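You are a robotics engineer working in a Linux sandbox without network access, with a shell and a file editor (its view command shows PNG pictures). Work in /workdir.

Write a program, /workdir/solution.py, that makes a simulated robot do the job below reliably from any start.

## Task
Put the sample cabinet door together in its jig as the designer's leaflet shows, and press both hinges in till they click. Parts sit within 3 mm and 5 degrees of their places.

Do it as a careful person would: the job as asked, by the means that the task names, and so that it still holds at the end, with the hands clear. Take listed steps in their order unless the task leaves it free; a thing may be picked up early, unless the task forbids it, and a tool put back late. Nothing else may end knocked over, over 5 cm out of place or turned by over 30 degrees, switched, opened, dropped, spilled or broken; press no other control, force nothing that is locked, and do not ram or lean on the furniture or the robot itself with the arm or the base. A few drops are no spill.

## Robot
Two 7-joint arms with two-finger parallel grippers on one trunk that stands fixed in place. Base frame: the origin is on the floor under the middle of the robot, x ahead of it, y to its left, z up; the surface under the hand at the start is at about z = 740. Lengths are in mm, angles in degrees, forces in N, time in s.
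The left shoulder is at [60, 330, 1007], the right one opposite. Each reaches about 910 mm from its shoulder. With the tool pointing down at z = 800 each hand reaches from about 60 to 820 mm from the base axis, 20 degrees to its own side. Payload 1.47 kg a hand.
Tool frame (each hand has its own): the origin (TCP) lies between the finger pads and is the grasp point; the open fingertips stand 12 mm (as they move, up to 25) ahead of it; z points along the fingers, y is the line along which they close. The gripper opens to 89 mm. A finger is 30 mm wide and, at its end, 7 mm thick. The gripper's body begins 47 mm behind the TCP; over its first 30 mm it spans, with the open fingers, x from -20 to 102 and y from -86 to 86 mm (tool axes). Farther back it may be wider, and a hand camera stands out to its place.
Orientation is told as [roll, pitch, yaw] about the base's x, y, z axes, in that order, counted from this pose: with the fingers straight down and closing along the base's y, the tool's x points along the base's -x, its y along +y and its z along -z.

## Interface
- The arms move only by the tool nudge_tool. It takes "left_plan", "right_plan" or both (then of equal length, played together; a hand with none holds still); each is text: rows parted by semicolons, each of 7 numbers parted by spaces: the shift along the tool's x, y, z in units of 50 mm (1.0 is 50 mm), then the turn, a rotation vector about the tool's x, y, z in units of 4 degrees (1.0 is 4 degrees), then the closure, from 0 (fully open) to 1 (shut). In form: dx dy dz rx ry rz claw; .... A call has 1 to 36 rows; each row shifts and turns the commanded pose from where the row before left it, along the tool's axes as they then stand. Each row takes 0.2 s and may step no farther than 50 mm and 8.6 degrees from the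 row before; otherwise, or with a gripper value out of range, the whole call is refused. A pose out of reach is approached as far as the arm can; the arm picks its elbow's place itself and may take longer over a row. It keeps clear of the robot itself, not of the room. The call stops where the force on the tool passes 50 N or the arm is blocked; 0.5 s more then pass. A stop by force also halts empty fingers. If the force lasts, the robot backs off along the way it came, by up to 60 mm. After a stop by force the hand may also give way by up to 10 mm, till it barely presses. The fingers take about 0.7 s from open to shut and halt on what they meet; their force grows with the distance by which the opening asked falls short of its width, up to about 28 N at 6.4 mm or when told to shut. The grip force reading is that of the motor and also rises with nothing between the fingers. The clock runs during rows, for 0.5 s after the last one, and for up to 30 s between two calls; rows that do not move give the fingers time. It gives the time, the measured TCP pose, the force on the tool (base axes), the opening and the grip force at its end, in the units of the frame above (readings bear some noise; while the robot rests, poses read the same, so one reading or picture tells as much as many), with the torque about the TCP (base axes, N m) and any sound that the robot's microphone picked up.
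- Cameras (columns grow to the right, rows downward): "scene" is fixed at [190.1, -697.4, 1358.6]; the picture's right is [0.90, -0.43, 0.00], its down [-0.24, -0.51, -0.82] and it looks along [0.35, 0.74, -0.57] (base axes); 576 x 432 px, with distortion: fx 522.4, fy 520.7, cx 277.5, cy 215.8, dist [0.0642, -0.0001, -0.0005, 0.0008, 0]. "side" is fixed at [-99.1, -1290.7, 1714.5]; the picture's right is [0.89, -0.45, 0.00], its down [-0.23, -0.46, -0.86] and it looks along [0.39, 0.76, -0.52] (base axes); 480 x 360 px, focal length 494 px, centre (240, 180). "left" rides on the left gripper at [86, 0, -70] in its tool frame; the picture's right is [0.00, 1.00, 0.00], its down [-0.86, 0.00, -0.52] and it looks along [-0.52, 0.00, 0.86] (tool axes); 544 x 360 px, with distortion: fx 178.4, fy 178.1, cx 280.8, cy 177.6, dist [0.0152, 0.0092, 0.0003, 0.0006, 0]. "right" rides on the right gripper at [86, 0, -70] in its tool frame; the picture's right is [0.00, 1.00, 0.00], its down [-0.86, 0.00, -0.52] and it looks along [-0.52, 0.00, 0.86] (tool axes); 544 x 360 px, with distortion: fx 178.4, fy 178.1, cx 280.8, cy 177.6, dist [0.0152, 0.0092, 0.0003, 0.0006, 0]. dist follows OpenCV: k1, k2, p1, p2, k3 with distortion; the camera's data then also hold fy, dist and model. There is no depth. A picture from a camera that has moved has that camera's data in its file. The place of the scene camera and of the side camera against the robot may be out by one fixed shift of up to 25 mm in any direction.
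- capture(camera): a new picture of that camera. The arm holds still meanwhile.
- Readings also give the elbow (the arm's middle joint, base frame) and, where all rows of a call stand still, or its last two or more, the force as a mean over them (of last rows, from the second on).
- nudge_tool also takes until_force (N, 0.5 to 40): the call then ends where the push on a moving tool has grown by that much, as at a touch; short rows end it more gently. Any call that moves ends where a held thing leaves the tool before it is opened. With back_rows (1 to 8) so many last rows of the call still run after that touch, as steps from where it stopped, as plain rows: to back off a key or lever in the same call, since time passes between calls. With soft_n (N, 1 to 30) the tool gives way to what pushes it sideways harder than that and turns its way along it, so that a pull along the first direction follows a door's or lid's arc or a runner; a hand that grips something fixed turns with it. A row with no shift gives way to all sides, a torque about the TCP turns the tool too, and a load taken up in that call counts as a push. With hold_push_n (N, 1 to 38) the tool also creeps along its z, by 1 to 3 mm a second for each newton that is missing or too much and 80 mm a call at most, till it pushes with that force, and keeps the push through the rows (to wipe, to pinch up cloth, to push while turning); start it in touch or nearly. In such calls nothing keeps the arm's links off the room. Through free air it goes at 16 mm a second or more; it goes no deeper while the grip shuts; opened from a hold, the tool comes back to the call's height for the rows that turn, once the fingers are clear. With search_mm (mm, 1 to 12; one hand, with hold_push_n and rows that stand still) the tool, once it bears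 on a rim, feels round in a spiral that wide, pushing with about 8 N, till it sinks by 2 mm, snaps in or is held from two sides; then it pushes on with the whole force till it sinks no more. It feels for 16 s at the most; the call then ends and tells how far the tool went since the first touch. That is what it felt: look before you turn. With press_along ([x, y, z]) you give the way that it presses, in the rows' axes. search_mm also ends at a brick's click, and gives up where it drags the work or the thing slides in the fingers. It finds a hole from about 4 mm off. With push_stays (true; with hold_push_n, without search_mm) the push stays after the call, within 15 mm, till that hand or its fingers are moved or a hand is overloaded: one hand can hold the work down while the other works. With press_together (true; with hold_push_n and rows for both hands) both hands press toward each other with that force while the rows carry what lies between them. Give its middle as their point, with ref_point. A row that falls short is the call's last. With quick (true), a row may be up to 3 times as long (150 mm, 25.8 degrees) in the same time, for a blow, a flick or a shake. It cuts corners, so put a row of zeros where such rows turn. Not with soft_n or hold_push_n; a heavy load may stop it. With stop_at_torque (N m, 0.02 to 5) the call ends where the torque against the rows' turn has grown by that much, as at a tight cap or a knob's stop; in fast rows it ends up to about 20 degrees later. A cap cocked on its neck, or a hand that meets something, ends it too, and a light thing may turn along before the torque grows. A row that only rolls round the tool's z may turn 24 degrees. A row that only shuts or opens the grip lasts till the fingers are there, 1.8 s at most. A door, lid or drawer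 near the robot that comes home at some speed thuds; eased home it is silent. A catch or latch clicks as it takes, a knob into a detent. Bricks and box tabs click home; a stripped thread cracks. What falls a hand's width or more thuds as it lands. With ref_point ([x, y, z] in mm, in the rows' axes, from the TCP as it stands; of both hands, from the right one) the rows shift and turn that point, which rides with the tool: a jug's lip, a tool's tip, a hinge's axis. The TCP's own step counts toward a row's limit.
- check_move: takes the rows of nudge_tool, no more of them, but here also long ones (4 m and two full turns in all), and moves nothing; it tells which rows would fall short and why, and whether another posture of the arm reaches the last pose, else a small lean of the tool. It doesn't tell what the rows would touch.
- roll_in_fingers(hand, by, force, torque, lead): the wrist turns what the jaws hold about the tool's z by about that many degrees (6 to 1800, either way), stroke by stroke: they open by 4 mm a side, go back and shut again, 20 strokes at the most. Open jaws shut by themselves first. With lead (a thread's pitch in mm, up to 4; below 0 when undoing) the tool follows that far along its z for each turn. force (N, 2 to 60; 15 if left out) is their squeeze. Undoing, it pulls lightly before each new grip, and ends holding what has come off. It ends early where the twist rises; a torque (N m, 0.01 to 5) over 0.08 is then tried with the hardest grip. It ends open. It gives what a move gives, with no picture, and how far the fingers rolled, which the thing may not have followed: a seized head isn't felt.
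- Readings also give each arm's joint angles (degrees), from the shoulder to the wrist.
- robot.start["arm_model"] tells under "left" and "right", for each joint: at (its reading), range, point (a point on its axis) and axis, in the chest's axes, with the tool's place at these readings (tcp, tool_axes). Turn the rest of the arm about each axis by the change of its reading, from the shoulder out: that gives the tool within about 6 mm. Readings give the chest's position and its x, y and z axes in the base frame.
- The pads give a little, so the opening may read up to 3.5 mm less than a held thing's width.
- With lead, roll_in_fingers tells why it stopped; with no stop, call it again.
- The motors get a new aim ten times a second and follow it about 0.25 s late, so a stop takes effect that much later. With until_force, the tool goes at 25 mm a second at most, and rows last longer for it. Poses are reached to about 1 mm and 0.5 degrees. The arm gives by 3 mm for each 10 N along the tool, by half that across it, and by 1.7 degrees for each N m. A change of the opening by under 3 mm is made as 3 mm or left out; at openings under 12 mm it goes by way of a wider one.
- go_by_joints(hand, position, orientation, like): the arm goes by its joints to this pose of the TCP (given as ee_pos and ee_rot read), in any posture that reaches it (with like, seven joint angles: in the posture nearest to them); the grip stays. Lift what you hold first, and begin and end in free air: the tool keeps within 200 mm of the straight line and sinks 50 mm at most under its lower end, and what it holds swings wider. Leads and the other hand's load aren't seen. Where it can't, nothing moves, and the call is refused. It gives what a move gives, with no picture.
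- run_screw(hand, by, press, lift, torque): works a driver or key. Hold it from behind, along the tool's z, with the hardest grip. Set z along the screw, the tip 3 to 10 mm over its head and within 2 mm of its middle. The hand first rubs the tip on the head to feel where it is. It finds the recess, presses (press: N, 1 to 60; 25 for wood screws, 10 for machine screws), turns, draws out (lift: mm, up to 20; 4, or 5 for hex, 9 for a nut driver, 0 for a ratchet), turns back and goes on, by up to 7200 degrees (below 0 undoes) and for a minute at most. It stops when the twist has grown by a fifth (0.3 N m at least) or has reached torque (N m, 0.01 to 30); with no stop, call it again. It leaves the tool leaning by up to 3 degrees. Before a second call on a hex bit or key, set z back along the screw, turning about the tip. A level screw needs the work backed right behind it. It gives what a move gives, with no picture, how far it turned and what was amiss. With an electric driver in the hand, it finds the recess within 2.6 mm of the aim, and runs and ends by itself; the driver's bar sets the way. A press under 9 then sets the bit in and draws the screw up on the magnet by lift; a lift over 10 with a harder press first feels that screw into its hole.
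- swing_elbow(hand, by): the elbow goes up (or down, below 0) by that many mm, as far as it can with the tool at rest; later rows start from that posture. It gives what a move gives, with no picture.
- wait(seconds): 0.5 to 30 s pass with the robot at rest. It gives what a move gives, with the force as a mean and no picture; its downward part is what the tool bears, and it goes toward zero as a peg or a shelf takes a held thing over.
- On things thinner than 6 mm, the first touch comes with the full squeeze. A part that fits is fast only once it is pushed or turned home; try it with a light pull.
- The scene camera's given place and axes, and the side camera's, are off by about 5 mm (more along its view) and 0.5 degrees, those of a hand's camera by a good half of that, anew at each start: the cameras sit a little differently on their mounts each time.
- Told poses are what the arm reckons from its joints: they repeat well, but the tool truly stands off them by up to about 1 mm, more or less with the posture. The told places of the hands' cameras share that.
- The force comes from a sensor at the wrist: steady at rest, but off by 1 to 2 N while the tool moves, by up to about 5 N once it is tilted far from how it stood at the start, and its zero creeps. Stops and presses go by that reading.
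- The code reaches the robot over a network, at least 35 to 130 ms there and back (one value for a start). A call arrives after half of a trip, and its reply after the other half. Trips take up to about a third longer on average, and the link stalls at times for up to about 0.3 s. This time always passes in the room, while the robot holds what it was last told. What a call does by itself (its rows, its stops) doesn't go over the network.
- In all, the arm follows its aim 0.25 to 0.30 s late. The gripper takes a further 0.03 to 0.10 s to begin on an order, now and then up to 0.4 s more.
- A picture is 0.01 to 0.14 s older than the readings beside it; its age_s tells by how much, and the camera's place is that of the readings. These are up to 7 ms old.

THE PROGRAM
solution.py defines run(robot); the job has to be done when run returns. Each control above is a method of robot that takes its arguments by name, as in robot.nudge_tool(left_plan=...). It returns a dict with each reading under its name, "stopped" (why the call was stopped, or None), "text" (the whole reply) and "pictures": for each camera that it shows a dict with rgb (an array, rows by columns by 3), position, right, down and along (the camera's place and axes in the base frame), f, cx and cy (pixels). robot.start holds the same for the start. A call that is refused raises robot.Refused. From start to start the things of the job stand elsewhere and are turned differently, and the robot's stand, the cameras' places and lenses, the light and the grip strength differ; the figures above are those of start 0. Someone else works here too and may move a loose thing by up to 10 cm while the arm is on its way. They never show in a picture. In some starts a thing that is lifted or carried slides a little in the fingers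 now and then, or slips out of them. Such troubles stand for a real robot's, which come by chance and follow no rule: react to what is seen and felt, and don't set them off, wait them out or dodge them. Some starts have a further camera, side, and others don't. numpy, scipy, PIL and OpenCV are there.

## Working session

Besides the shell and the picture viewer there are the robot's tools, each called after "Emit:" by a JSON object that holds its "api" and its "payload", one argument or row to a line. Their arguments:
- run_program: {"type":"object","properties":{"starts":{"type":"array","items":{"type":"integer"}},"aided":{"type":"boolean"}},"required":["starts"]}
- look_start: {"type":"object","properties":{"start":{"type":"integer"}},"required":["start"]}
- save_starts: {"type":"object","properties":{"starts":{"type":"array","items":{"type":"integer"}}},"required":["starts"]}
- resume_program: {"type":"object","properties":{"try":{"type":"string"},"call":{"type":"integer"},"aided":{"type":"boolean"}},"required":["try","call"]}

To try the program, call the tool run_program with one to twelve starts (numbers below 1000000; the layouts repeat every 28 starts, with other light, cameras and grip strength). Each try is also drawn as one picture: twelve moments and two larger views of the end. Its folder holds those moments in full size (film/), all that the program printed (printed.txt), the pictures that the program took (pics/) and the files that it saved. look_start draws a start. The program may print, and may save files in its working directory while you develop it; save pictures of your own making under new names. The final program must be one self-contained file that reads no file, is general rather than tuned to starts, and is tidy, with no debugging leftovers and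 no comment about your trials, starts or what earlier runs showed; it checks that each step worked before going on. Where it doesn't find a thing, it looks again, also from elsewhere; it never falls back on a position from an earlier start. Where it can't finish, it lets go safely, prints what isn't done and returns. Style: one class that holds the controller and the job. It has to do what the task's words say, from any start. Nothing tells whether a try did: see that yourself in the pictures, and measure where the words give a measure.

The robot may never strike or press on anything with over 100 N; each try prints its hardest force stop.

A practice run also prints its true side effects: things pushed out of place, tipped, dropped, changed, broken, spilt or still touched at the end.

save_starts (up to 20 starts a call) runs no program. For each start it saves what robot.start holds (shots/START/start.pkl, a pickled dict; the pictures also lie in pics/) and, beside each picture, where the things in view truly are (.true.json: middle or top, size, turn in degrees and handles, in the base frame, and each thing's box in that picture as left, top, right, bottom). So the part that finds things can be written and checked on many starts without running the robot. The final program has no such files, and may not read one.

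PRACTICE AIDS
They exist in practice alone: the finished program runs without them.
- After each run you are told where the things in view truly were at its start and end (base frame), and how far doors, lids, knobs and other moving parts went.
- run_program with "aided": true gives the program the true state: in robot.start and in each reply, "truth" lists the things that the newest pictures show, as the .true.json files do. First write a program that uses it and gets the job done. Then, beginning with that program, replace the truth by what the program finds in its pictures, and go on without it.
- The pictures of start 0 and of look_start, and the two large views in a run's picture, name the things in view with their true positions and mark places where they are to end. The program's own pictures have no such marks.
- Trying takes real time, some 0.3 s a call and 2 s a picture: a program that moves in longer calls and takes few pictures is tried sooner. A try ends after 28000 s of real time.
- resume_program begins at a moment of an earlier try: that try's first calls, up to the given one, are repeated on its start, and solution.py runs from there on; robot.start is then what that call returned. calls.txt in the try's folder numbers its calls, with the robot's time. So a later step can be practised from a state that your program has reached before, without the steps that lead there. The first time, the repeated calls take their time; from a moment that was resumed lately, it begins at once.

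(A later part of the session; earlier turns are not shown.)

```bash
cd /workdir && cat src/a_const.py src/b_geom.py src/c_arm.py src/d_vision.py
```

```text
"""Assembles the sample cabinet door in its jig and presses both hinges in.

Lengths are in mm. A pose is a 4x4 matrix. A box is a pose whose axes are scaled to its half
sizes, so a pose times a stack of boxes moves them. The jig's frame has its origin on the board
under the middle of the knob stile, x away from the robot and y toward the knob.
"""
import copy
import itertools
from types import SimpleNamespace

import cv2
import numpy as np
from scipy.sparse.csgraph import dijkstra
from scipy.spatial.transform import Rotation

HANDS = ("left", "right")
X, Y, Z = np.eye(3)
TOOL_DOWN = np.diag([-1.0, 1.0, -1.0])


# ------------------------------------------------------------------------------------ geometry

def pose(position=(0, 0, 0), rotation=None):
    result = np.eye(4)
    result[:3, 3] = position
    if rotation is not None:
        result[:3, :3] = rotation
    return result


def shift(x=0.0, y=0.0, z=0.0):
    return pose((x, y, z))


def turn(axis, degrees):
    return pose(rotation=Rotation.from_rotvec(np.multiply(axis, degrees), degrees=True).as_matrix())


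def inverse(frame):
    return np.linalg.inv(frame)


def apply(frame, points):
    """Points moved by one pose, or by each of a stack of poses."""
    points = np.asarray(points, float)
    origin = frame[..., :3, 3] if points.ndim == 1 else frame[..., None, :3, 3]
    return points @ np.swapaxes(frame[..., :3, :3], -1, -2) + origin


def unit(vector):
    vector = np.asarray(vector, float)
    return vector / np.linalg.norm(vector, axis=-1, keepdims=True).clip(1e-9)


def twisted(frame, twist):
    """The pose shifted along, and turned (radians) about, its own axes."""
    return frame @ pose(twist[:3], Rotation.from_rotvec(twist[3:]).as_matrix())


def twist_between(start, end):
    step = inverse(start) @ end
    return np.r_[step[:3, 3], Rotation.from_matrix(step[:3, :3]).as_rotvec()]


def apart(first, second):
    """Distance and angle (degrees) between two poses."""
    twist = twist_between(first, second)
    return np.linalg.norm(twist[:3]), np.degrees(np.linalg.norm(twist[3:]))


def box(x, y, z):
    """A box from its ranges along the axes; a single number is a range either side of zero."""
    spans = np.array([(-span, span) if np.isscalar(span) else span for span in (x, y, z)], float)
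    return pose(spans.mean(1), np.diag(np.abs(spans[:, 1] - spans[:, 0]) / 2))


def box_parts(boxes):
    half = np.linalg.norm(boxes[..., :3, :3], axis=-2)
    return boxes[..., :3, 3], boxes[..., :3, :3] / half[..., None, :], half


def box_skin(boxes, spacing):
    """Points that cover the faces of the boxes."""
    points = []
    for solid in boxes:
        half = box_parts(solid)[2]
        ticks = [np.linspace(-1, 1, int(np.ceil(2 * h / spacing)) + 1) for h in half]
        grid = np.stack(np.meshgrid(*ticks), -1).reshape(-1, 3)
        points.append(apply(solid, grid[np.abs(grid).max(1) == 1]))
    return np.concatenate(points)


def box_distance(points, boxes, limit):
    """Each point's signed distance to the nearest box, told no farther than the limit."""
    flat = np.ascontiguousarray(points.reshape(-1, 3).T, np.float32)
    nearest = np.full(flat.shape[1], limit, np.float32)
    low, high = flat.min(1), flat.max(1)
    for centre, axes, half in zip(*box_parts(boxes)):
        extent = np.abs(axes) @ half + limit
        if (centre - extent > high).any() or (centre + extent < low).any():
            continue
        near = np.flatnonzero(flat[2] < np.float32(centre[2] + extent[2]))
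        for axis in (1, 0):
            near = near[np.abs(flat[axis, near] - np.float32(centre[axis])) < extent[axis]]
        over = np.abs(axes.T @ (flat[:, near] - centre[:, None])) - half[:, None]
        distance = np.linalg.norm(over.clip(0), axis=0) + over.max(0, initial=-np.inf).clip(max=0)
        nearest[near] = np.minimum(nearest[near], distance)
    return nearest.reshape(points.shape[:-1])


def box_gaps(movers, sweeps, boxes, limit=12.0):
    """How far each mover stays from the boxes at least, while it is shifted by its sweep."""
    sweeps = np.broadcast_to(sweeps, movers.shape[:-2] + (3,)).reshape(-1, 3, 1) / 2
    flat = movers.reshape(-1, 4, 4)[:, :3]
    spans = np.concatenate([flat[..., :3], sweeps, flat[..., 3:] + sweeps], 2).T.astype(np.float32, order="C")
    extents = np.abs(spans[:4]).sum(0) + limit
    low, high = spans[4] - extents, spans[4] + extents
    lowest, highest = low.min(1, initial=np.inf), high.max(1, initial=-np.inf)
    gaps = np.full(len(flat), limit)
    first, second = np.triu_indices(4, 1)
    for centre, axes, half in zip(*(values.astype(np.float32) for values in box_parts(boxes))):
        bottom, top = centre - np.abs(axes) @ half, centre + np.abs(axes) @ half
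        if (bottom > highest).any() or (top < lowest).any():
            continue
        near = np.flatnonzero(((low < top[:, None]) & (high > bottom[:, None])).all(0) & (gaps > 0))
        local = axes.T @ spans[..., near]
        edges, offsets = local[:4], local[4] - (centre @ axes)[:, None]
        beyond = np.abs(offsets) - half[:, None]
        faces = (beyond - np.abs(edges).sum(0)).max(0)
        open_cases = (faces < gaps[near]) & (beyond.max(0) > 0) & ((beyond > -50).sum(0) > 1)
        edges, offsets = edges[..., open_cases], offsets[:, open_cases]
        normals = np.concatenate([np.cross(edges[first], edges[second], axis=1)]
                                 + [np.cross(axis, edges, axisb=1, axisc=1) for axis in np.eye(3, dtype=np.float32)])
        reach = half @ np.abs(normals) + sum(np.abs((normals * edge).sum(1)) for edge in edges)
        others = (np.abs((normals * offsets).sum(1)) - reach) / np.sqrt((normals ** 2).sum(1) + 1e-6)
        faces[open_cases] = np.maximum(faces[open_cases], others.max(0))
        gaps[near] = np.minimum(gaps[near], faces)
    return gaps.reshape(movers.shape[:-2])


def shrunk(boxes, by):
    _, axes, half = box_parts(boxes)
    result = boxes.copy()
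    result[..., :3, :3] = axes * (half - by).clip(0.5)[..., None, :]
    return result


def hidden(eye, points, boxes, grow=0.0):
    """Which points the boxes hide from the eye."""
    if not len(boxes) or not len(points):
        return np.zeros(len(points), bool)
    centre, axes, half = box_parts(boxes)
    start = np.einsum("bi,bij->bj", eye - centre, axes)[:, :, None]
    way = np.swapaxes(axes, 1, 2) @ (points - eye).T
    way[np.abs(way) < 1e-9] = 1e-9
    middle, spread = -start / way, (half + grow)[:, :, None] / np.abs(way)
    enter, leave = (middle - spread).max(1), (middle + spread).min(1)
    return ((enter < leave) & (enter < 1) & (enter > 0)).any(0)


def box_edges(solid, top_only=False):
    corners = np.array(list(itertools.product((-1, 1), repeat=3)))
    pairs = [(a, b) for a, b in itertools.combinations(corners, 2)
             if (a != b).sum() == 1 and (not top_only or a[2] == b[2] == 1)]
    return apply(solid, np.reshape(pairs, (-1, 3))).reshape(-1, 2, 3)


def edge_samples(edges, spacing):
    """Points along the edges, clear of their ends, with the edges' directions."""
    points, tangents = [], []
    for start, end in edges:
        count = max(1, round(np.linalg.norm(end - start) / spacing))
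        points.append(start + ((np.arange(count) + 1) / (count + 1))[:, None] * (end - start))
        tangents.append(np.tile(unit(end - start), (count, 1)))
    return np.concatenate(points), np.concatenate(tangents)


def other_hand(hand):
    return HANDS[1 - HANDS.index(hand)]


# ------------------------------------------------------------------------------------- the arms

# Balls that fill the links of the upright right arm: joints before the link, middle from the
# shoulder, radius. The left arm is its mirror image.
LINK_BALLS = np.array([
    (0, 0, 0, -200, 62), (0, 0, 0, -100, 55), (1, 0, 0, 0, 58), (2, 0, 70, 0, 52),
    (2, 0, 70, 90, 50), (2, 0, 10, 140, 52), (3, 0, 0, 200, 52), (3, 45, 55, 250, 48),
    (3, 52, 55, 293, 48), (4, 52, -10, 293, 48), (4, 52, -78, 293, 46), (4, 15, -78, 345, 44),
    (4, -25, -70, 400, 46), (4, -25, 0, 415, 50), (5, -25, 0, 490, 47), (5, -25, -45, 545, 40),
    (5, -25, -58, 590, 36), (5, -25, -55, 635, 42), (6, -25, 5, 635, 46), (6, -65, 0, 635, 46),
    (6, -101, 0, 625, 47), (6, -101, 0, 680, 44), (7, -101, 0, 720, 48)], float)
JOINT_WEIGHTS = np.array([1.5, 1.5, 1.2, 1.2, 0.7, 0.7, 0.3])
ARM_REACH = 649.0
WRIST_LENGTH, WRIST_OFFSET = 247.0, 76.0
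FULL_OPENING = 88.8
CAMERA_MOUNT = pose((86.2, 0, -69.9), Rotation.from_euler("ZX", (90, -31.14), degrees=True).as_matrix())


def fingertip(opening):
    """How far the fingertips stand ahead of the TCP."""
    return np.sqrt(55.0 ** 2 - (opening / 2 - 9) ** 2) - 29.9


def gripper_boxes(opening):
    """The gripper in its tool frame: the two pads first, the camera last."""
    gap, tip = opening / 2, fingertip(opening)
    fingers = [((-15, 15), (gap, gap + 7), (tip - 38, tip)),
               ((-12, 12), (gap + 5, gap + 9.5), (tip - 38, tip - 9)),
               ((-15, 15), (gap - 1, gap + 21), (tip - 62, tip - 36)),
               ((-9, 9), (gap + 10, gap + 32), (tip - 70, tip - 52)),
               ((-9, 9), (40, 52 + 0.77 * gap), (-90, tip - 63))]
    solids = [box(x, np.multiply(side, y), z) for x, y, z in fingers for side in (-1, 1)]
    return np.array(solids + [
        box(21, 50, (-80, -47)), box(31, 50, (-115, -80)), box(38, 48, (-150, -115)),
        box((-59, -30), 16, (-135, -87)), box((30, 85), 7, (-140, -85)),
        CAMERA_MOUNT @ box(14, 13, (-28, 0))])


def gripper_sweep(first, last):
    """The room that the gripper needs while its opening goes from one width to another."""
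    openings = np.linspace(first, last, 2 + int(abs(last - first) / 30))
    return np.concatenate([gripper_boxes(opening)[:10] for opening in openings[1:]] + [gripper_boxes(first)])


def arm_model(told, chest, mirrored):
    axes = unit(told["axis"])
    cross = np.swapaxes(np.cross(axes[:, None], np.eye(3)), 1, 2)
    left, _, right = np.linalg.svd(np.transpose(told["tool_axes"]))
    arm = SimpleNamespace(
        at=np.array(told["at"]), range=np.array(told["range"]), axes=axes, cross=cross,
        points=np.add(told["point"], chest), tool=pose(np.add(told["tcp"], chest), left @ right),
        sign=-1.0 if mirrored else 1.0, ball_links=LINK_BALLS[:, 0].astype(int))
    upright = link_frames(arm, np.zeros((1, 7)))[0, arm.ball_links]
    middles = arm.points[0] + LINK_BALLS[:, 1:4] * (1, arm.sign, 1)
    arm.balls = np.einsum("bij,bj->bi", inverse(upright), np.c_[middles, np.ones(len(middles))])
    return arm


def link_frames(arm, joints):
    """For each posture, how the base and each of the seven links has moved from the told one."""
    angles = np.radians(joints - arm.at)[..., None, None]
    rotations = (np.eye(3) + np.sin(angles) * arm.cross
                 + (1 - np.cos(angles)) * (arm.cross @ arm.cross))
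    frames = np.tile(np.eye(4), (len(joints), 8, 1, 1))
    frames[:, 1:, :3, :3] = rotations
    frames[:, 1:, :3, 3] = arm.points - np.einsum("njab,jb->nja", rotations, arm.points)
    for link in range(2, 8):
        frames[:, link] = frames[:, link - 1] @ frames[:, link]
    return frames


def tool_poses(arm, joints):
    return link_frames(arm, joints)[:, 7] @ arm.tool


def link_balls(arm, joints):
    frames = link_frames(arm, joints)[:, arm.ball_links, :3]
    return np.einsum("nbij,bj->nbi", frames, arm.balls)


def tool_and_jacobian(arm, joints):
    """The tool's poses and their Jacobians, with 300 mm counted as one radian."""
    frames = link_frames(arm, joints)
    tool = frames[:, 7] @ arm.tool
    axes = np.einsum("njab,jb->nja", frames[:, :7, :3, :3], arm.axes)
    points = np.einsum("njab,jb->nja", frames[:, :7, :3, :3], arm.points) + frames[:, :7, :3, 3]
    linear = np.cross(axes, tool[:, None, :3, 3] - points) / 300
    return tool, np.swapaxes(np.concatenate([linear, axes], 2), 1, 2)


def solve_joints(arm, targets, seeds, rounds=45):
    """Damped least squares from each seed to its target: the postures, and which arrived."""
    joints = np.array(seeds, float)
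    arrived = np.zeros(len(joints), bool)
    for _ in range(rounds):
        busy = np.flatnonzero(~arrived)
        if not len(busy):
            break
        tool, jacobian = tool_and_jacobian(arm, joints[busy])
        goal = targets[busy]
        error = np.c_[(goal[:, :3, 3] - tool[:, :3, 3]) / 300, Rotation.from_matrix(
            goal[:, :3, :3] @ np.swapaxes(tool[:, :3, :3], 1, 2)).as_rotvec()]
        arrived[busy] = np.linalg.norm(error, axis=1) < 1e-3
        transposed = np.swapaxes(jacobian, 1, 2)
        step = (transposed @ np.linalg.solve(jacobian @ transposed + 1e-3 * np.eye(6),
                                             error[..., None]))[..., 0]
        step *= np.minimum(1, 0.4 / np.abs(step).max(1, keepdims=True).clip(1e-9))
        joints[busy] = np.clip(joints[busy] + np.degrees(step),
                               arm.range[:, 0] + 6, arm.range[:, 1] - 6)
    return joints, arrived


def within_reach(arm, targets):
    """A quick test: whether the wrist could lie within the arm's length of the shoulder."""
    along = targets[:, :3, 2]
    offset = targets[:, :3, 3] - WRIST_LENGTH * along - arm.points[0]
    ahead = np.einsum("ni,ni->n", offset, along)
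    aside = np.linalg.norm(offset - ahead[:, None] * along, axis=1)
    return np.hypot(ahead, aside - WRIST_OFFSET) < ARM_REACH - 4


def posture_seeds(arm, targets):
    """Elbow-up postures to start from, several for each target."""
    wrist = targets[:, :3, 3] - WRIST_LENGTH * targets[:, :3, 2] - arm.points[0]
    heading = arm.sign * np.degrees(np.arctan2(wrist[:, 1], wrist[:, 0]))
    shapes = np.array([(-0.7 * elbow, 25, elbow, 100, roll, bend, 0) for elbow in (0, -35, 35)
                       for roll, bend in ((0, 60), (0, -35), (105, 70), (-105, 70))], float)
    seeds = np.tile(shapes, (len(targets), 1, 1))
    seeds[..., 0] += heading[:, None]
    tools = tool_poses(arm, seeds.reshape(-1, 7)).reshape(len(targets), -1, 4, 4)
    left = np.swapaxes(tools[..., :3, :3], -1, -2) @ targets[:, None, :3, :3]
    roll = np.arctan2(left[..., 1, 0] - left[..., 0, 1], left[..., 0, 0] + left[..., 1, 1])
    seeds[..., 6] = np.clip(arm.sign * np.degrees(roll), -160, 160)
    return seeds


def posture_cost(arm, joints):
    """Small for postures far from the joints' ends and from singularities, elbow up."""
    spare = np.minimum(joints - arm.range[:, 0], arm.range[:, 1] - joints)
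    weakest = np.linalg.svd(tool_and_jacobian(arm, joints)[1], compute_uv=False)[:, -1]
    return ((((28 - spare).clip(0) / 12) ** 2).sum(1) + ((0.2 - weakest).clip(0) / 0.08) ** 2
            + (joints[:, 2] / 50) ** 2)


# --------------------------------------------------------------------------------------- seeing

# The outline of one open finger as its hand's camera sees it, in the tool's frame.
FINGER_OUTLINE = np.array([
    ((-14.1, 44.4, -20), (-14.1, 44.4, 7)), ((-11, 44.4, 9.8), (11, 44.4, 9.8)),
    ((14, 47.4, 11.2), (14, 50.9, 11.2)), ((15, 52.1, 2), (15, 52.1, 9)),
    ((12, 55.2, -22), (12, 55.2, -2))])


def make_view(picture, hand, tool, mount, opening):
    """A hand camera's picture, with the boxes of the gripper that stands in it."""
    image = np.asarray(picture["rgb"], np.float32)
    return SimpleNamespace(
        hand=hand, paint=None, image=image * np.float32(200 / np.percentile(image.max(2), 97)),
        tool=tool, camera=tool @ mount, gripper=tool @ gripper_boxes(opening)[:-2],
        focal=np.array([picture["f"], picture.get("fy", picture["f"])]),
        centre=np.array([picture["cx"], picture["cy"]]),
        distortion=np.array(picture.get("dist", np.zeros(5)), float))


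def project(view, points):
    """The pixels of points; those behind or far beside the camera fall outside the picture."""
    local = (points - view.camera[:3, 3]) @ view.camera[:3, :3]
    depth = local[..., 2].clip(1e-3)
    x, y = (local[..., 0] / depth).clip(-3, 3), (local[..., 1] / depth).clip(-3, 3)
    k1, k2, p1, p2, k3 = view.distortion
    square = x * x + y * y
    radial = 1 + square * (k1 + square * (k2 + square * k3))
    return view.centre + view.focal * np.stack([
        x * radial + 2 * p1 * x * y + p2 * (square + 2 * x * x),
        y * radial + 2 * p2 * x * y + p1 * (square + 2 * y * y)], -1)


def undistort(view, pixels):
    """Pixels as points on the plane one unit ahead of the camera."""
    matrix = np.array([(view.focal[0], 0, view.centre[0]), (0, view.focal[1], view.centre[1]), Z])
    pixels = np.asarray(pixels, float).reshape(-1, 1, 2)
    return cv2.undistortPoints(pixels, matrix, view.distortion).reshape(-1, 2)


def rays(view, pixels):
    flat = undistort(view, pixels)
    return unit(np.c_[flat, np.ones(len(flat))] @ view.camera[:3, :3].T)


def colours(view, pixels):
    grid = np.asarray(pixels, np.float32).reshape(len(pixels), -1, 2)
    values = cv2.remap(view.image, grid, None, cv2.INTER_CUBIC, borderMode=cv2.BORDER_REPLICATE)
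    return values.reshape(pixels.shape[:-1] + (3,))


def visible(view, points, solids):
    """Which points the picture shows, with the solids and the gripper in the way."""
    pixels = project(view, points)
    seen = ((pixels > 3) & (pixels < np.array(view.image.shape[1::-1]) - 4)).all(1)
    eye = view.camera[:3, 3]
    seen[seen] = ~hidden(eye, points[seen], view.gripper, grow=1.0)
    seen[seen] = ~hidden(eye, points[seen], solids, grow=-0.25)
    return seen


def edge_matches(view, points, tangents, reach):
    """Searches the picture across each model edge, up to reach pixels either way.

    Gives the pixels that each point moves across its edge per mm along the base's axes, and the
    offsets and weights of the three strongest edges found there. In a view with a paint, only
    edges that have this colour on one side count.
    """
    pixels = project(view, points[:, None] + np.r_[np.zeros((1, 3)), np.eye(3) * 0.1])
    slopes = (pixels[:, 1:] - pixels[:, :1]) / 0.1
    along = unit(np.einsum("ni,nij->nj", tangents, slopes))
    across = along[:, ::-1] * (1, -1)
    steps = np.arange(-reach - 1.5, reach + 1.51, 0.5)
    strips = colours(view, pixels[:, 0, None, None] + steps[:, None] * across[:, None, None]
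                     + np.array([-1.5, 0, 1.5])[:, None, None] * along[:, None, None])
    profile = strips.mean(1)
    rise = (profile[:, 4:] + profile[:, 3:-1] - profile[:, 1:-3] - profile[:, :-4]) / 3
    slant = np.linalg.norm(strips[:, 2, 2:-2] - strips[:, 0, 2:-2], axis=-1) / 3
    strength = np.linalg.norm(rise, axis=-1)
    before, middle, after = strength[:, :-2], strength[:, 1:-1], strength[:, 2:]
    peaks = np.where((middle > before) & (middle >= after), middle - 1.5 * slant[:, 1:-1], 0)
    if view.paint is not None:
        painted = (warmth(profile) / warmth(view.paint) > 0.5) & (profile[..., 1] > 0.6 * view.paint[1])
        peaks = peaks * (painted[:, :-6] | painted[:, 6:])
    offsets = steps[3:-3] + 0.25 * (before - after) / np.minimum(before - 2 * middle + after, -1e-6)
    best = np.argsort(-peaks, axis=1)[:, :3]
    peaks = (np.take_along_axis(peaks, best, 1) - 2).clip(0)
    offsets = np.where(peaks > 0, np.take_along_axis(offsets, best, 1), 99)
    return np.einsum("nij,nj->ni", slopes, across), offsets, peaks / (peaks + 10)


def twist_slopes(frame, points, slopes):
    """How the edge offsets change with a twist of the frame that carries the points."""
    moment = np.cross(points - frame[:3, 3], slopes)
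    return np.c_[slopes @ frame[:3, :3], moment @ frame[:3, :3]]


def robust_step(design, offsets, weights, spread, prior_step, prior_sigma):
    """The change that lays most model edges on picture edges, narrowing in from the spread."""
    step = np.zeros(design.shape[1])
    for sigma in spread * np.array([1, 1, 0.7, 0.5, 0.5]):
        misses = offsets - (design @ step)[:, None]
        belief = weights * np.exp(-0.5 * (misses / sigma) ** 2)
        belief *= weights / (belief.sum(1, keepdims=True) + 0.1) / (1 + sigma ** 2)
        information = design.T @ (design * belief.sum(1)[:, None]) + np.diag(prior_sigma ** -2.0)
        pull = design.T @ (belief * misses).sum(1) + (prior_step - step) / prior_sigma ** 2
        step += np.linalg.solve(information, pull)
    return step


def shape_matches(view, shape, frame, solids, reach):
    """The shape's edge points that the view shows, and their matches in it."""
    points, tangents = shape.outline(apply(inverse(frame), view.camera[:3, 3]))
    points, tangents = apply(frame, points), tangents @ frame[:3, :3].T
    seen = visible(view, points, np.concatenate([solids, frame @ shape.screens]))
    if seen.sum() < 3:
        return np.zeros((0, 3)), np.zeros((0, 3)), np.zeros((0, 3)), np.zeros((0, 3))
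    return (points[seen], *edge_matches(view, points[seen], tangents[seen], reach))


def fit_pose(views, shape, frame, solids, slack=(20, 20), reaches=(8, 4, 2, 2)):
    """Lays the shape on the pictures' edges. Slack is how far (mm, degrees) it may be off."""
    start = frame
    sigma = np.r_[np.broadcast_to(slack[0], 3), np.radians(np.broadcast_to(slack[1], 3))]
    for reach in reaches:
        matches = [shape_matches(view, shape, frame, solids, reach) for view in views]
        points, slopes, offsets, weights = map(np.concatenate, zip(*matches))
        frame = twisted(frame, robust_step(twist_slopes(frame, points, slopes), offsets, weights,
                                           reach / 2, twist_between(frame, start), sigma))
    return frame


def support(views, shape, frame, solids, tolerance=1.0):
    """The share of the shape's visible edge points that lie on edges, and their number."""
    matches = [shape_matches(view, shape, frame, solids, 2) for view in views]
    _, _, offsets, weights = map(np.concatenate, zip(*matches))
    hits = ((np.abs(offsets) < tolerance) * (2 * weights).clip(0, 1)).max(1, initial=0)
    return hits.sum() / max(len(hits), 20), len(hits)


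def calibrate(views, shape, frame, solids):
    """Fits a fixed shape together with the way each hand's camera sits on its mount.

    The shape settles how the cameras are turned, the open fingers how they are shifted.
    """
    mounts, start = dict.fromkeys(HANDS, CAMERA_MOUNT), frame
    fingers, directions = edge_samples(np.r_[FINGER_OUTLINE, FINGER_OUTLINE * (1, -1, 1)], 3)
    sigma = np.r_[[20, 20, 2], np.radians([0.1, 0.1, 3]), np.tile([3] * 3 + [0.005] * 3, 2)]
    for stage, reach in enumerate((8, 6, 4, 6, 4, 3, 2, 2)):
        rows = []
        for view in views:
            view.camera = view.tool @ mounts[view.hand]
            matches = [(1, *shape_matches(view, shape, frame, solids, reach))]
            if stage > 2:
                points = apply(view.tool, fingers)
                matches.append((0, points, *edge_matches(
                    view, points, directions @ view.tool[:3, :3].T, reach)))
            for on_shape, points, slopes, offsets, weights in matches:
                mount = -twist_slopes(view.camera, points, slopes)
                rows.append((np.hstack([on_shape * twist_slopes(frame, points, slopes)]
                                       + [mount * (hand == view.hand) for hand in HANDS]),
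                             offsets, weights))
        back = [twist_between(frame, start)] + [
            twist_between(mounts[hand], CAMERA_MOUNT) for hand in HANDS]
        step = robust_step(*map(np.concatenate, zip(*rows)), reach / 2, np.concatenate(back), sigma)
        frame = twisted(frame, step[:6])
        for hand, twist in zip(HANDS, step[6:].reshape(2, 6)):
            mounts[hand] = twisted(mounts[hand], twist)
    for view in views:
        view.camera = view.tool @ mounts[view.hand]
    return frame, mounts


def plan_view(view, frame, x_range, y_range, step):
    """The picture laid on the frame's xy plane, rows along x, and where it covers that plane."""
    x, y = np.meshgrid(np.arange(*x_range, step), np.arange(*y_range, step), indexing="ij")
    points = apply(frame, np.stack([x, y, np.zeros(x.shape)], -1).reshape(-1, 3))
    image = colours(view, project(view, points).reshape(x.shape + (2,)))
    return image, visible(view, points, NO_BOXES).reshape(x.shape)
```

```bash
cd /workdir && cat src/e_shapes.py src/f_find.py | head -330
```

```text
# -------------------------------------------------------------------------------------- the kit

def make_shape(solids, edges, spacing, **details):
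    """A thing's boxes, the main one first, and the points on its edges that pictures show."""
    samples = edge_samples(np.concatenate(edges), spacing)
    return SimpleNamespace(**{"solids": np.array(solids), "screens": np.array(solids),
                              "outline": lambda eye: samples, **details})


def ring(radius, corners=16):
    angles = np.linspace(0, 2 * np.pi, corners + 1)
    points = radius / np.cos(np.pi / corners) * np.c_[np.cos(angles), np.sin(angles), 0 * angles]
    return np.stack([points[:-1], points[1:]], 1)


NO_BOXES = np.zeros((0, 4, 4))
TABLE_HEIGHT, BOARD_THICKNESS, STILE_HEIGHT = 740.0, 9.0, 45.0
BOARD = box((-170, 190), 390, (-BOARD_THICKNESS, 0))
JIG_BLOCKS = np.array(
    [shift(x, y) @ box(14.5, 20, (0, 24)) for x in (-25.5, 25.5) for y in (-120, 80)]
    + [shift(0, y) @ box(30, 5.5, (0, 16)) for y in (-206.5, 206.5)]
    + [shift(x, -272) @ box(16, 25, (0, 20)) for x in (-105, -5, 95)]
    + [shift(x, -352) @ box(14, 14, (0, 8)) for x in (-80, 0)])
RACK_PLACES = np.array([shift(x, 310, 20) for x in range(-130, 141, 54)])
RACKS = np.array([place @ box((4.4 * side, 13 * side), 40, (-20, -8))
                  for place in RACK_PLACES for side in (-1, 1)])
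KNOB = box((-41, -11), (135, 165), (7, 37))
KNOB_STILE_BODY = box(11, 200, (0, STILE_HEIGHT))
KNOB_STILE = make_shape([KNOB_STILE_BODY], [
    box_edges(KNOB_STILE_BODY, True), box_edges(box(4.5, 191.5, (0, STILE_HEIGHT)), True)], 5)
JIG = make_shape([KNOB_STILE_BODY, KNOB, *JIG_BLOCKS], [
    box_edges(solid, True) for solid in (KNOB_STILE_BODY, BOARD, *JIG_BLOCKS)], 6)
ROOM = np.array([
    BOARD, box((-247, 450), 500, (-700, -BOARD_THICKNESS)), box(1500, (505, 700), 1500),
    box((455, 700), 1500, 1500), box((-135, 700), (-1200, -508), (-700, 170)),
    box((-40, 700), (-1200, -570), (170, 300))])
TRUNK = np.array([box((-200, 175), 460, (600, 742)), box((-120, -10), 50, (742, 1800))])
LEAFLET_SHEET = turn(Y, 31) @ box((0, 4), 210, (0, 310))
LEAFLET = make_shape([LEAFLET_SHEET, box((100, 190), 210, (0, 160))], [
    apply(LEAFLET_SHEET, [(-1, -1, 1), (-1, -1, -1), (-1, -1, -1), (-1, 1, -1), (-1, 1, -1),
                          (-1, 1, 1)]).reshape(-1, 2, 3)], 8, screens=NO_BOXES)

# A part's own frame is the jig's frame moved to the part's middle, as the part sits in the door.
RAIL_PITCH, RAIL_LENGTH, TENON_LENGTH, GROOVE_DEPTH = 177.5, 107.0, 18.0, 8.0
RAIL_BODY = box(11, 22.5, RAIL_LENGTH / 2)
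TENONS = np.array([shift(z=end * 62.5) @ box(4, 13.5, TENON_LENGTH / 2) for end in (-1, 1)])
TENON_EDGES = np.array(
    [((x, y, end * 55), (x, y, end * 69)) for x in (-4, 4) for y in (-13.5, 13.5) for end in (-1, 1)]
    + [((x, -11, end * 71.5), (x, 11, end * 71.5)) for x in (-1.5, 1.5) for end in (-1, 1)])
RAIL = make_shape([RAIL_BODY, *TENONS], [box_edges(RAIL_BODY), TENON_EDGES], 5, name="rail",
                  symmetries=[np.eye(4), turn(Y, 180)],
                  screens=np.array([RAIL_BODY, *(TENONS @ box(1, 1, 0.72))]))
SLAT_BODY = box(4, 73, 20)
SLAT = make_shape([SLAT_BODY], [box_edges(SLAT_BODY)], 4, name="slat",
                  symmetries=[np.eye(4)] + [turn(axis, 180) for axis in (X, Y, Z)])
STILE_BODY = box(11, 200, STILE_HEIGHT / 2)
HOLE_PLACES = np.array([(0, y, STILE_HEIGHT / 2) for y in (-130, 130)])
HOLE_EDGES = np.concatenate([ring(7.0) + place for place in HOLE_PLACES])
HOLES = make_shape([STILE_BODY], [HOLE_EDGES], 3)
STILE = make_shape([STILE_BODY], [box_edges(STILE_BODY), HOLE_EDGES], 6, name="hinge stile",
                   symmetries=[np.eye(4), turn(Z, 180)])
HINGE_RADIUS, HINGE_LENGTH = 7.0, 32.0


def hinge_outline(eye):
    """The rim of the barrel as seen from the eye: its two sides and the arcs at its ends."""
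    facing = np.arctan2(eye[1], eye[0])
    side = np.arccos(HINGE_RADIUS / max(np.hypot(*eye[:2]), HINGE_RADIUS))
    points, tangents = [], []
    for angle in (facing - side, facing + side):
        for z in np.arange(-13, 14, 2.0):
            points.append((HINGE_RADIUS * np.cos(angle), HINGE_RADIUS * np.sin(angle), z))
            tangents.append(Z)
    for z in (-15.0, 15.0):
        away = np.pi * (np.sign(z) * eye[2] > 15)
        for angle in facing + away + np.linspace(-1, 1, 7):
            points.append((HINGE_RADIUS * np.cos(angle), HINGE_RADIUS * np.sin(angle), z))
            tangents.append((-np.sin(angle), np.cos(angle), 0))
    return np.array(points), np.array(tangents)


HINGE = SimpleNamespace(name="hinge", screens=NO_BOXES, outline=hinge_outline,
                        symmetries=[turn(Z, spin) for spin in range(0, 360, 30)],
                        solids=box(HINGE_RADIUS, HINGE_RADIUS, HINGE_LENGTH / 2)[None])


# ------------------------------------------------------------------------------- finding things

JIG_SHOWN, LIKELY, SURE = 0.45, 0.55, 0.72
CERTAIN = 1.0
TEAL, WOOD = -0.5, 1.5


def plan_matches(views, height, measure, solid, border, yaws, step):
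    """Poses, best first, at which a plan of the views measures high on the box and low round it."""
    x_range, y_range = (0, 1200), (-800, 800)
    total = count = 0
    for view in views:
        image, seen = plan_view(view, shift(z=height), x_range, y_range, step)
        total, count = total + seen * measure(image.clip(0)), count + seen
    plan = (total / np.maximum(count, 1)).astype(np.float32)
    plan[count == 0] = np.median(plan[count > 0])
    middle, _, half = box_parts(solid)
    size = int((np.hypot(*half[:2]) + border) / step)
    grid = step * np.stack(np.meshgrid(*[np.arange(-size, size + 1)] * 2, 0, indexing="ij"), -1)
    matches = []
    for yaw in yaws:
        beyond = (np.abs(apply(turn(Z, -yaw), grid[:, :, 0]))[..., :2] - half[:2]).max(-1)
        band = np.abs(beyond) < border
        pattern = band * (np.sign(beyond[band]).mean() - np.sign(beyond)) / band.sum()
        scores = cv2.matchTemplate(plan, pattern.astype(np.float32), cv2.TM_CCORR)
        for _ in range(3):
            _, score, _, (column, row) = cv2.minMaxLoc(scores)
            cv2.circle(scores, (column, row), int(50 / step), float(scores.min()), -1)
            matches.append((score, shift(x_range[0] + (row + size) * step,
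                                         y_range[0] + (column + size) * step, height)
                            @ turn(Z, yaw) @ pose(-middle - half * Z)))
    return [frame for _, frame in sorted(matches, key=lambda match: -match[0])]


def find_board(views):
    """The jig's rough pose, from the dark board on the light table."""
    rough = plan_matches(views, TABLE_HEIGHT + BOARD_THICKNESS,
                         lambda image: -image[..., 0] / 200 - 0.6 * warmth(image).clip(-0.5, 1.5),
                         BOARD, 30, range(-20, 21, 2), 4.0)[0]
    fits = [fit_pose(views, JIG, rough @ shift(y=aside), NO_BOXES, ((20, 20, 5), (0.2, 0.2, 3)),
                     (4, 3, 2)) for aside in (0, -40, -20, 20, 40)]
    return max(fits, key=lambda fit: support(views, JIG, fit, NO_BOXES)[0])


def find_leaflet(views, jig):
    """The leaflet's pose, from its cool paper against the warm table beyond the jig."""
    sheet = [(-1, y, z) for y in np.linspace(-0.95, 0.95, 12) for z in (-0.93,)] + [
        (-1, y, z) for y in (-0.95, 0.95) for z in np.linspace(-0.9, -0.4, 5)]
    sheet = apply(LEAFLET_SHEET, sheet)
    beside = np.r_[sheet[:12] * (0, 1, 0) - 10 * X, sheet[12:] * (1, 1.11, 1)]
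    frames = np.array([jig @ shift(x, y, -BOARD_THICKNESS) @ turn(Z, yaw) for x in range(224, 360, 8)
                       for y in range(-200, 201, 10) for yaw in range(-12, 13, 3)])
    total = np.zeros(len(frames))
    for view in nearest_views(views, apply(jig, (250, 0, 0)), 6):
        points = apply(frames, np.r_[sheet, beside])
        pixels = project(view, points).round().astype(int).clip(0, np.array(view.image.shape[1::-1]) - 1)
        white = (cv2.medianBlur(whiteness(view.image), 5) / 200).clip(0.45, 0.8)
        seen = visible(view, points.reshape(-1, 3), NO_BOXES).reshape(len(frames), 2, -1).all(1)
        values = white[pixels[..., 1], pixels[..., 0]].reshape(len(frames), 2, -1)
        total += (seen * (values[:, 0] - values[:, 1])).sum(1)
    fits = []
    for _ in range(4):
        guess = frames[total.argmax()]
        total[np.linalg.norm((frames - guess)[:, :2, 3] / (12, 35), axis=1) < 1] = -np.inf
        fits.append(fit_pose(views, LEAFLET, guess, NO_BOXES, ((8, 8, 0.1), (0.1, 0.1, 2)), (5, 3, 2)))
    return max(fits, key=lambda fit: support(views, LEAFLET, fit, NO_BOXES)[0])


def nearest_views(views, point, count):
    seeing = [view for view in views if visible(view, point[None], NO_BOXES)[0]] or views[:1]
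    return sorted(seeing, key=lambda view: np.linalg.norm(view.camera[:3, 3] - point))[:count]


def on_table(jig, points):
    x, y, z = np.moveaxis(apply(inverse(jig), points), -1, 0)
    return (-270 < x) & (x < 400) & (np.abs(y) < 520) & (-25 < z) & (z < 270)


def could_rest(jig, shape, frames):
    """Whether a part could rest at such a pose: low over the table, or else on the door."""
    solids = inverse(jig) @ frames @ shape.solids[0]
    middle, extent = solids[..., :3, 3], np.abs(solids[..., :3, :3]).sum(-1)
    on_door = (np.abs(middle[..., :2]) - extent[..., :2] < (20, 210)).all(-1)
    return on_table(jig, frames[..., :3, 3]) & (on_door | (middle[..., 2] - extent[..., 2] < 50))


def colour_samples(views, points, solids):
    """The colours of these points in all the views that show them."""
    return np.concatenate([np.zeros((0, 3))] + [
        colours(view, project(view, points[seen])) for view in views
        for seen in [visible(view, points, solids)] if seen.any()])


def usual(values):
    return np.median(values, 0) if len(values) else np.zeros(values.shape[1:])


def warmth(colour):
    """Zero for white and grey, one for wood, far more for brass, below zero for teal."""
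    colour = colour.clip(0) + 8
    return 2.5 * np.log(colour[..., 0] / colour[..., 2])


def whiteness(colour):
    return colour[..., 2] - 1.5 * (colour[..., 0] - colour[..., 2]).clip(0)


def brassiness(colour):
    """Between zero and one; brass is yellower than wood, even where that lies in shade."""
    red, green, blue = np.moveaxis(colour.clip(0), -1, 0)
    return ((green - blue - 0.3 * (red - green)) / (green + 25) * 5 - 0.9).clip(0, 1)


def cross_2d(first, second):
    return first[..., 0] * second[..., 1] - first[..., 1] * second[..., 0]


def enclosing_quad(hull):
    """Drops the sides of a convex polygon that matter least until four are left."""
    points = cv2.approxPolyDP(hull, 0.8, True)[:, 0].astype(float)
    while len(points) > 4:
        sides = np.roll(points, -1, 0) - points
        before, after = np.roll(sides, 1, 0), np.roll(sides, -1, 0)
        bend = cross_2d(before, after)
        stretch = cross_2d(sides, after) / np.where(bend > 1e-6, bend, np.nan)
        drop = np.argmin(np.nan_to_num(stretch * cross_2d(before, sides), nan=np.inf))
        points[drop] += np.nan_to_num(stretch[drop]) * before[drop]
        points = np.delete(points, (drop + 1) % len(points), 0)
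    return points.astype(np.float32) if len(points) == 4 else None


def quads(view, shape):
    """The corners, undistorted, of the four-sided patches that have the shape's colour."""
    image = cv2.GaussianBlur(view.image, (0, 0), 0.6)
    if shape is SLAT:
        layers = [image[..., 1], 70 + 2.5 * (image[..., 1] - image[..., 0])]
    else:
        layers = [whiteness(image), cv2.morphologyEx(whiteness(image), cv2.MORPH_CLOSE, np.ones((9, 9)))]
    for layer, level in itertools.product(layers, range(90, 215, 10)):
        mask = cv2.morphologyEx((layer > level).astype(np.uint8), cv2.MORPH_OPEN, np.ones((3, 3)))
        for contour in cv2.findContours(mask, cv2.RETR_LIST, cv2.CHAIN_APPROX_NONE)[0]:
            if 200 < cv2.contourArea(contour) < 30000:
                outline = (undistort(view, contour) * view.focal[0]).astype(np.float32)
                corners = enclosing_quad(cv2.convexHull(outline)[:, 0])
                if corners is not None and cv2.contourArea(outline) > 0.85 * cv2.contourArea(corners):
                    yield corners / view.focal[0]


def box_guesses(view, shape):
    """Poses of the shape that would show one of its long faces as one of the patches."""
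    half = box_parts(shape.solids[0])[2]
    thin, wide, long = np.argsort(half)
    for corners, (across, deep), start in itertools.product(
            quads(view, shape), ((wide, thin), (thin, wide)), (0, 1)):
        face = np.array([(-1, -1, 0), (1, -1, 0), (1, 1, 0), (-1, 1, 0)]) * half[[across, long, deep]]
        axes = np.eye(3)[[across, long]]
        _, turns, shifts, errors = cv2.solvePnPGeneric(
            face, np.roll(corners, start, 0), np.eye(3), None, flags=cv2.SOLVEPNP_IPPE)
        for rotation, position, error in zip(turns, shifts, errors):
            if error[0] * view.focal[0] < 1.5:
                found = pose(position[:, 0], cv2.Rodrigues(rotation)[0])
                behind = np.sign(found[:3, 2] @ found[:3, 3]) * half[deep]
                found = (view.camera @ found @ shift(z=behind)
                         @ pose(rotation=np.r_[axes, [np.cross(*axes)]]))
                yield found
                yield levelled(found, long)


def levelled(frame, axis):
    """The pose rolled about one of its axes until the next one lies level or upright."""
    first, second = frame[2, (axis + 1) % 3], frame[2, (axis + 2) % 3]
    return frame @ turn(np.eye(3)[axis], (np.degrees(np.arctan2(second, first)) + 45) % 90 - 45)


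def unexplained_lines(view, jig, solids):
    """Rays to both ends of the straight edges over the table that are no edges of the solids."""
    detector, eye = cv2.createLineSegmentDetector(), view.camera[:3, 3]
    found = [detector.detect((15 * np.sqrt(view.image[..., channel].clip(0, 280))).astype(np.uint8))[0]
             for channel in (0, 2)]
    pixels = np.concatenate([lines.reshape(-1, 2, 2) for lines in found if lines is not None])
    ends = rays(view, pixels[np.linalg.norm(pixels[:, 0] - pixels[:, 1], axis=1) > 18]).reshape(-1, 2, 3)
    middles = unit(ends.sum(1))
    spots = eye + middles * ((jig[2, 3] + 40 - eye[2]) / middles[:, 2:].clip(max=-0.01))
    known = unit(np.concatenate([box_edges(solid) for solid in solids]) - eye)
    normals = unit(np.cross(known[:, 0], known[:, 1]))
    on_edge = ((np.abs(ends @ normals.T).max(1) * view.focal[0] < 1.5)
               & (middles @ np.cross(normals, known[:, 0]).T > 0) & (middles @ np.cross(known[:, 1], normals).T > 0))
    large = solids[box_parts(solids)[2].max(1) > 150]
    return ends[on_table(jig, spots) & ~on_edge.any(1) & ~hidden(eye, spots, np.concatenate([view.gripper, large]), 1)]


def picture_lines(views, jig, solids):
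    """The unexplained lines of all the views, each with axes across it, along it and toward it."""
    ends = [unexplained_lines(view, jig, solids) for view in views]
    eyes = np.repeat([view.camera[:3, 3] for view in views], list(map(len, ends)), axis=0)
    ends = np.concatenate(ends)
    axes = unit([np.cross(ends[:, 0], ends[:, 1]), ends[:, 1] - ends[:, 0], ends.sum(1)])
    return SimpleNamespace(eyes=eyes, ends=ends, axes=axes, levels=(axes * eyes).sum(-1),
                           spans=(axes[1] * ends[:, 1]).sum(1) / (axes[2] * ends[:, 1]).sum(1))


def line_cover(segments, lines):
    """For each segment in space, by about how many of the pictures' lines it is borne out."""
    cover = np.zeros(len(segments))
    for first in range(0, len(segments), 500):
        batch = segments[first:first + 500]
        off = np.abs(batch @ lines.axes[0].T - lines.levels[0]).max(1)
        segment, line = np.nonzero(off < 2.5)
        along, ahead = (np.einsum("nei,ni->ne", batch[segment] - lines.eyes[line, None], lines.axes[axis, line])
                        for axis in (1, 2))
        low, high = np.sort(along / ahead.clip(1), axis=1).T
        span = lines.spans[line]
        shared = (np.minimum(high, span) - np.maximum(low, -span)) / (np.maximum(high, span) - np.minimum(low, -span))
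        np.add.at(cover, first + segment, shared.clip(0) * (1 - off[segment, line] / 3))
    return cover


def space_lines(lines, length, jig, solids):
    """Segments in free space, up to that long, on which the lines of several pictures agree."""
    segments = []
    for eye, ends in zip(lines.eyes, lines.ends):
        facing = ends @ lines.axes[0].T
        depths = (lines.levels[0] - lines.axes[0] @ eye) / np.where(np.abs(facing) > 0.1, facing, np.inf)
        found = eye + depths.T[(depths > 60).all(0), :, None] * ends
        found = found[np.abs(np.linalg.norm(found[:, 0] - found[:, 1], axis=1) / length - 0.75) < 0.32]
        found = found[on_table(jig, found).all(1)]
        if len(found):
            cover = line_cover(found, lines) * (box_distance(found.mean(1), solids, 5) > 4)
            segments.append((cover.max(), found[cover.argmax()]))
    kept = []
    for cover, segment in sorted(segments, key=lambda pair: -pair[0]):
        if cover > 1.2 and all(np.linalg.norm(segment.mean(0) - other.mean(0)) > 5 for other in kept):
            kept.append(segment)
    return kept[:40]


def line_guesses(views, shape, jig, solids):
    """Poses that lay a long edge of the part on a segment in space, best borne out first."""
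    half, lines, guesses = box_parts(shape.solids[0])[2], picture_lines(views, jig, solids), []
    long = half.argmax()
    edges = box_edges(shape.solids[0])
    edges = edges[edges[:, 0, long] != edges[:, 1, long]]
```

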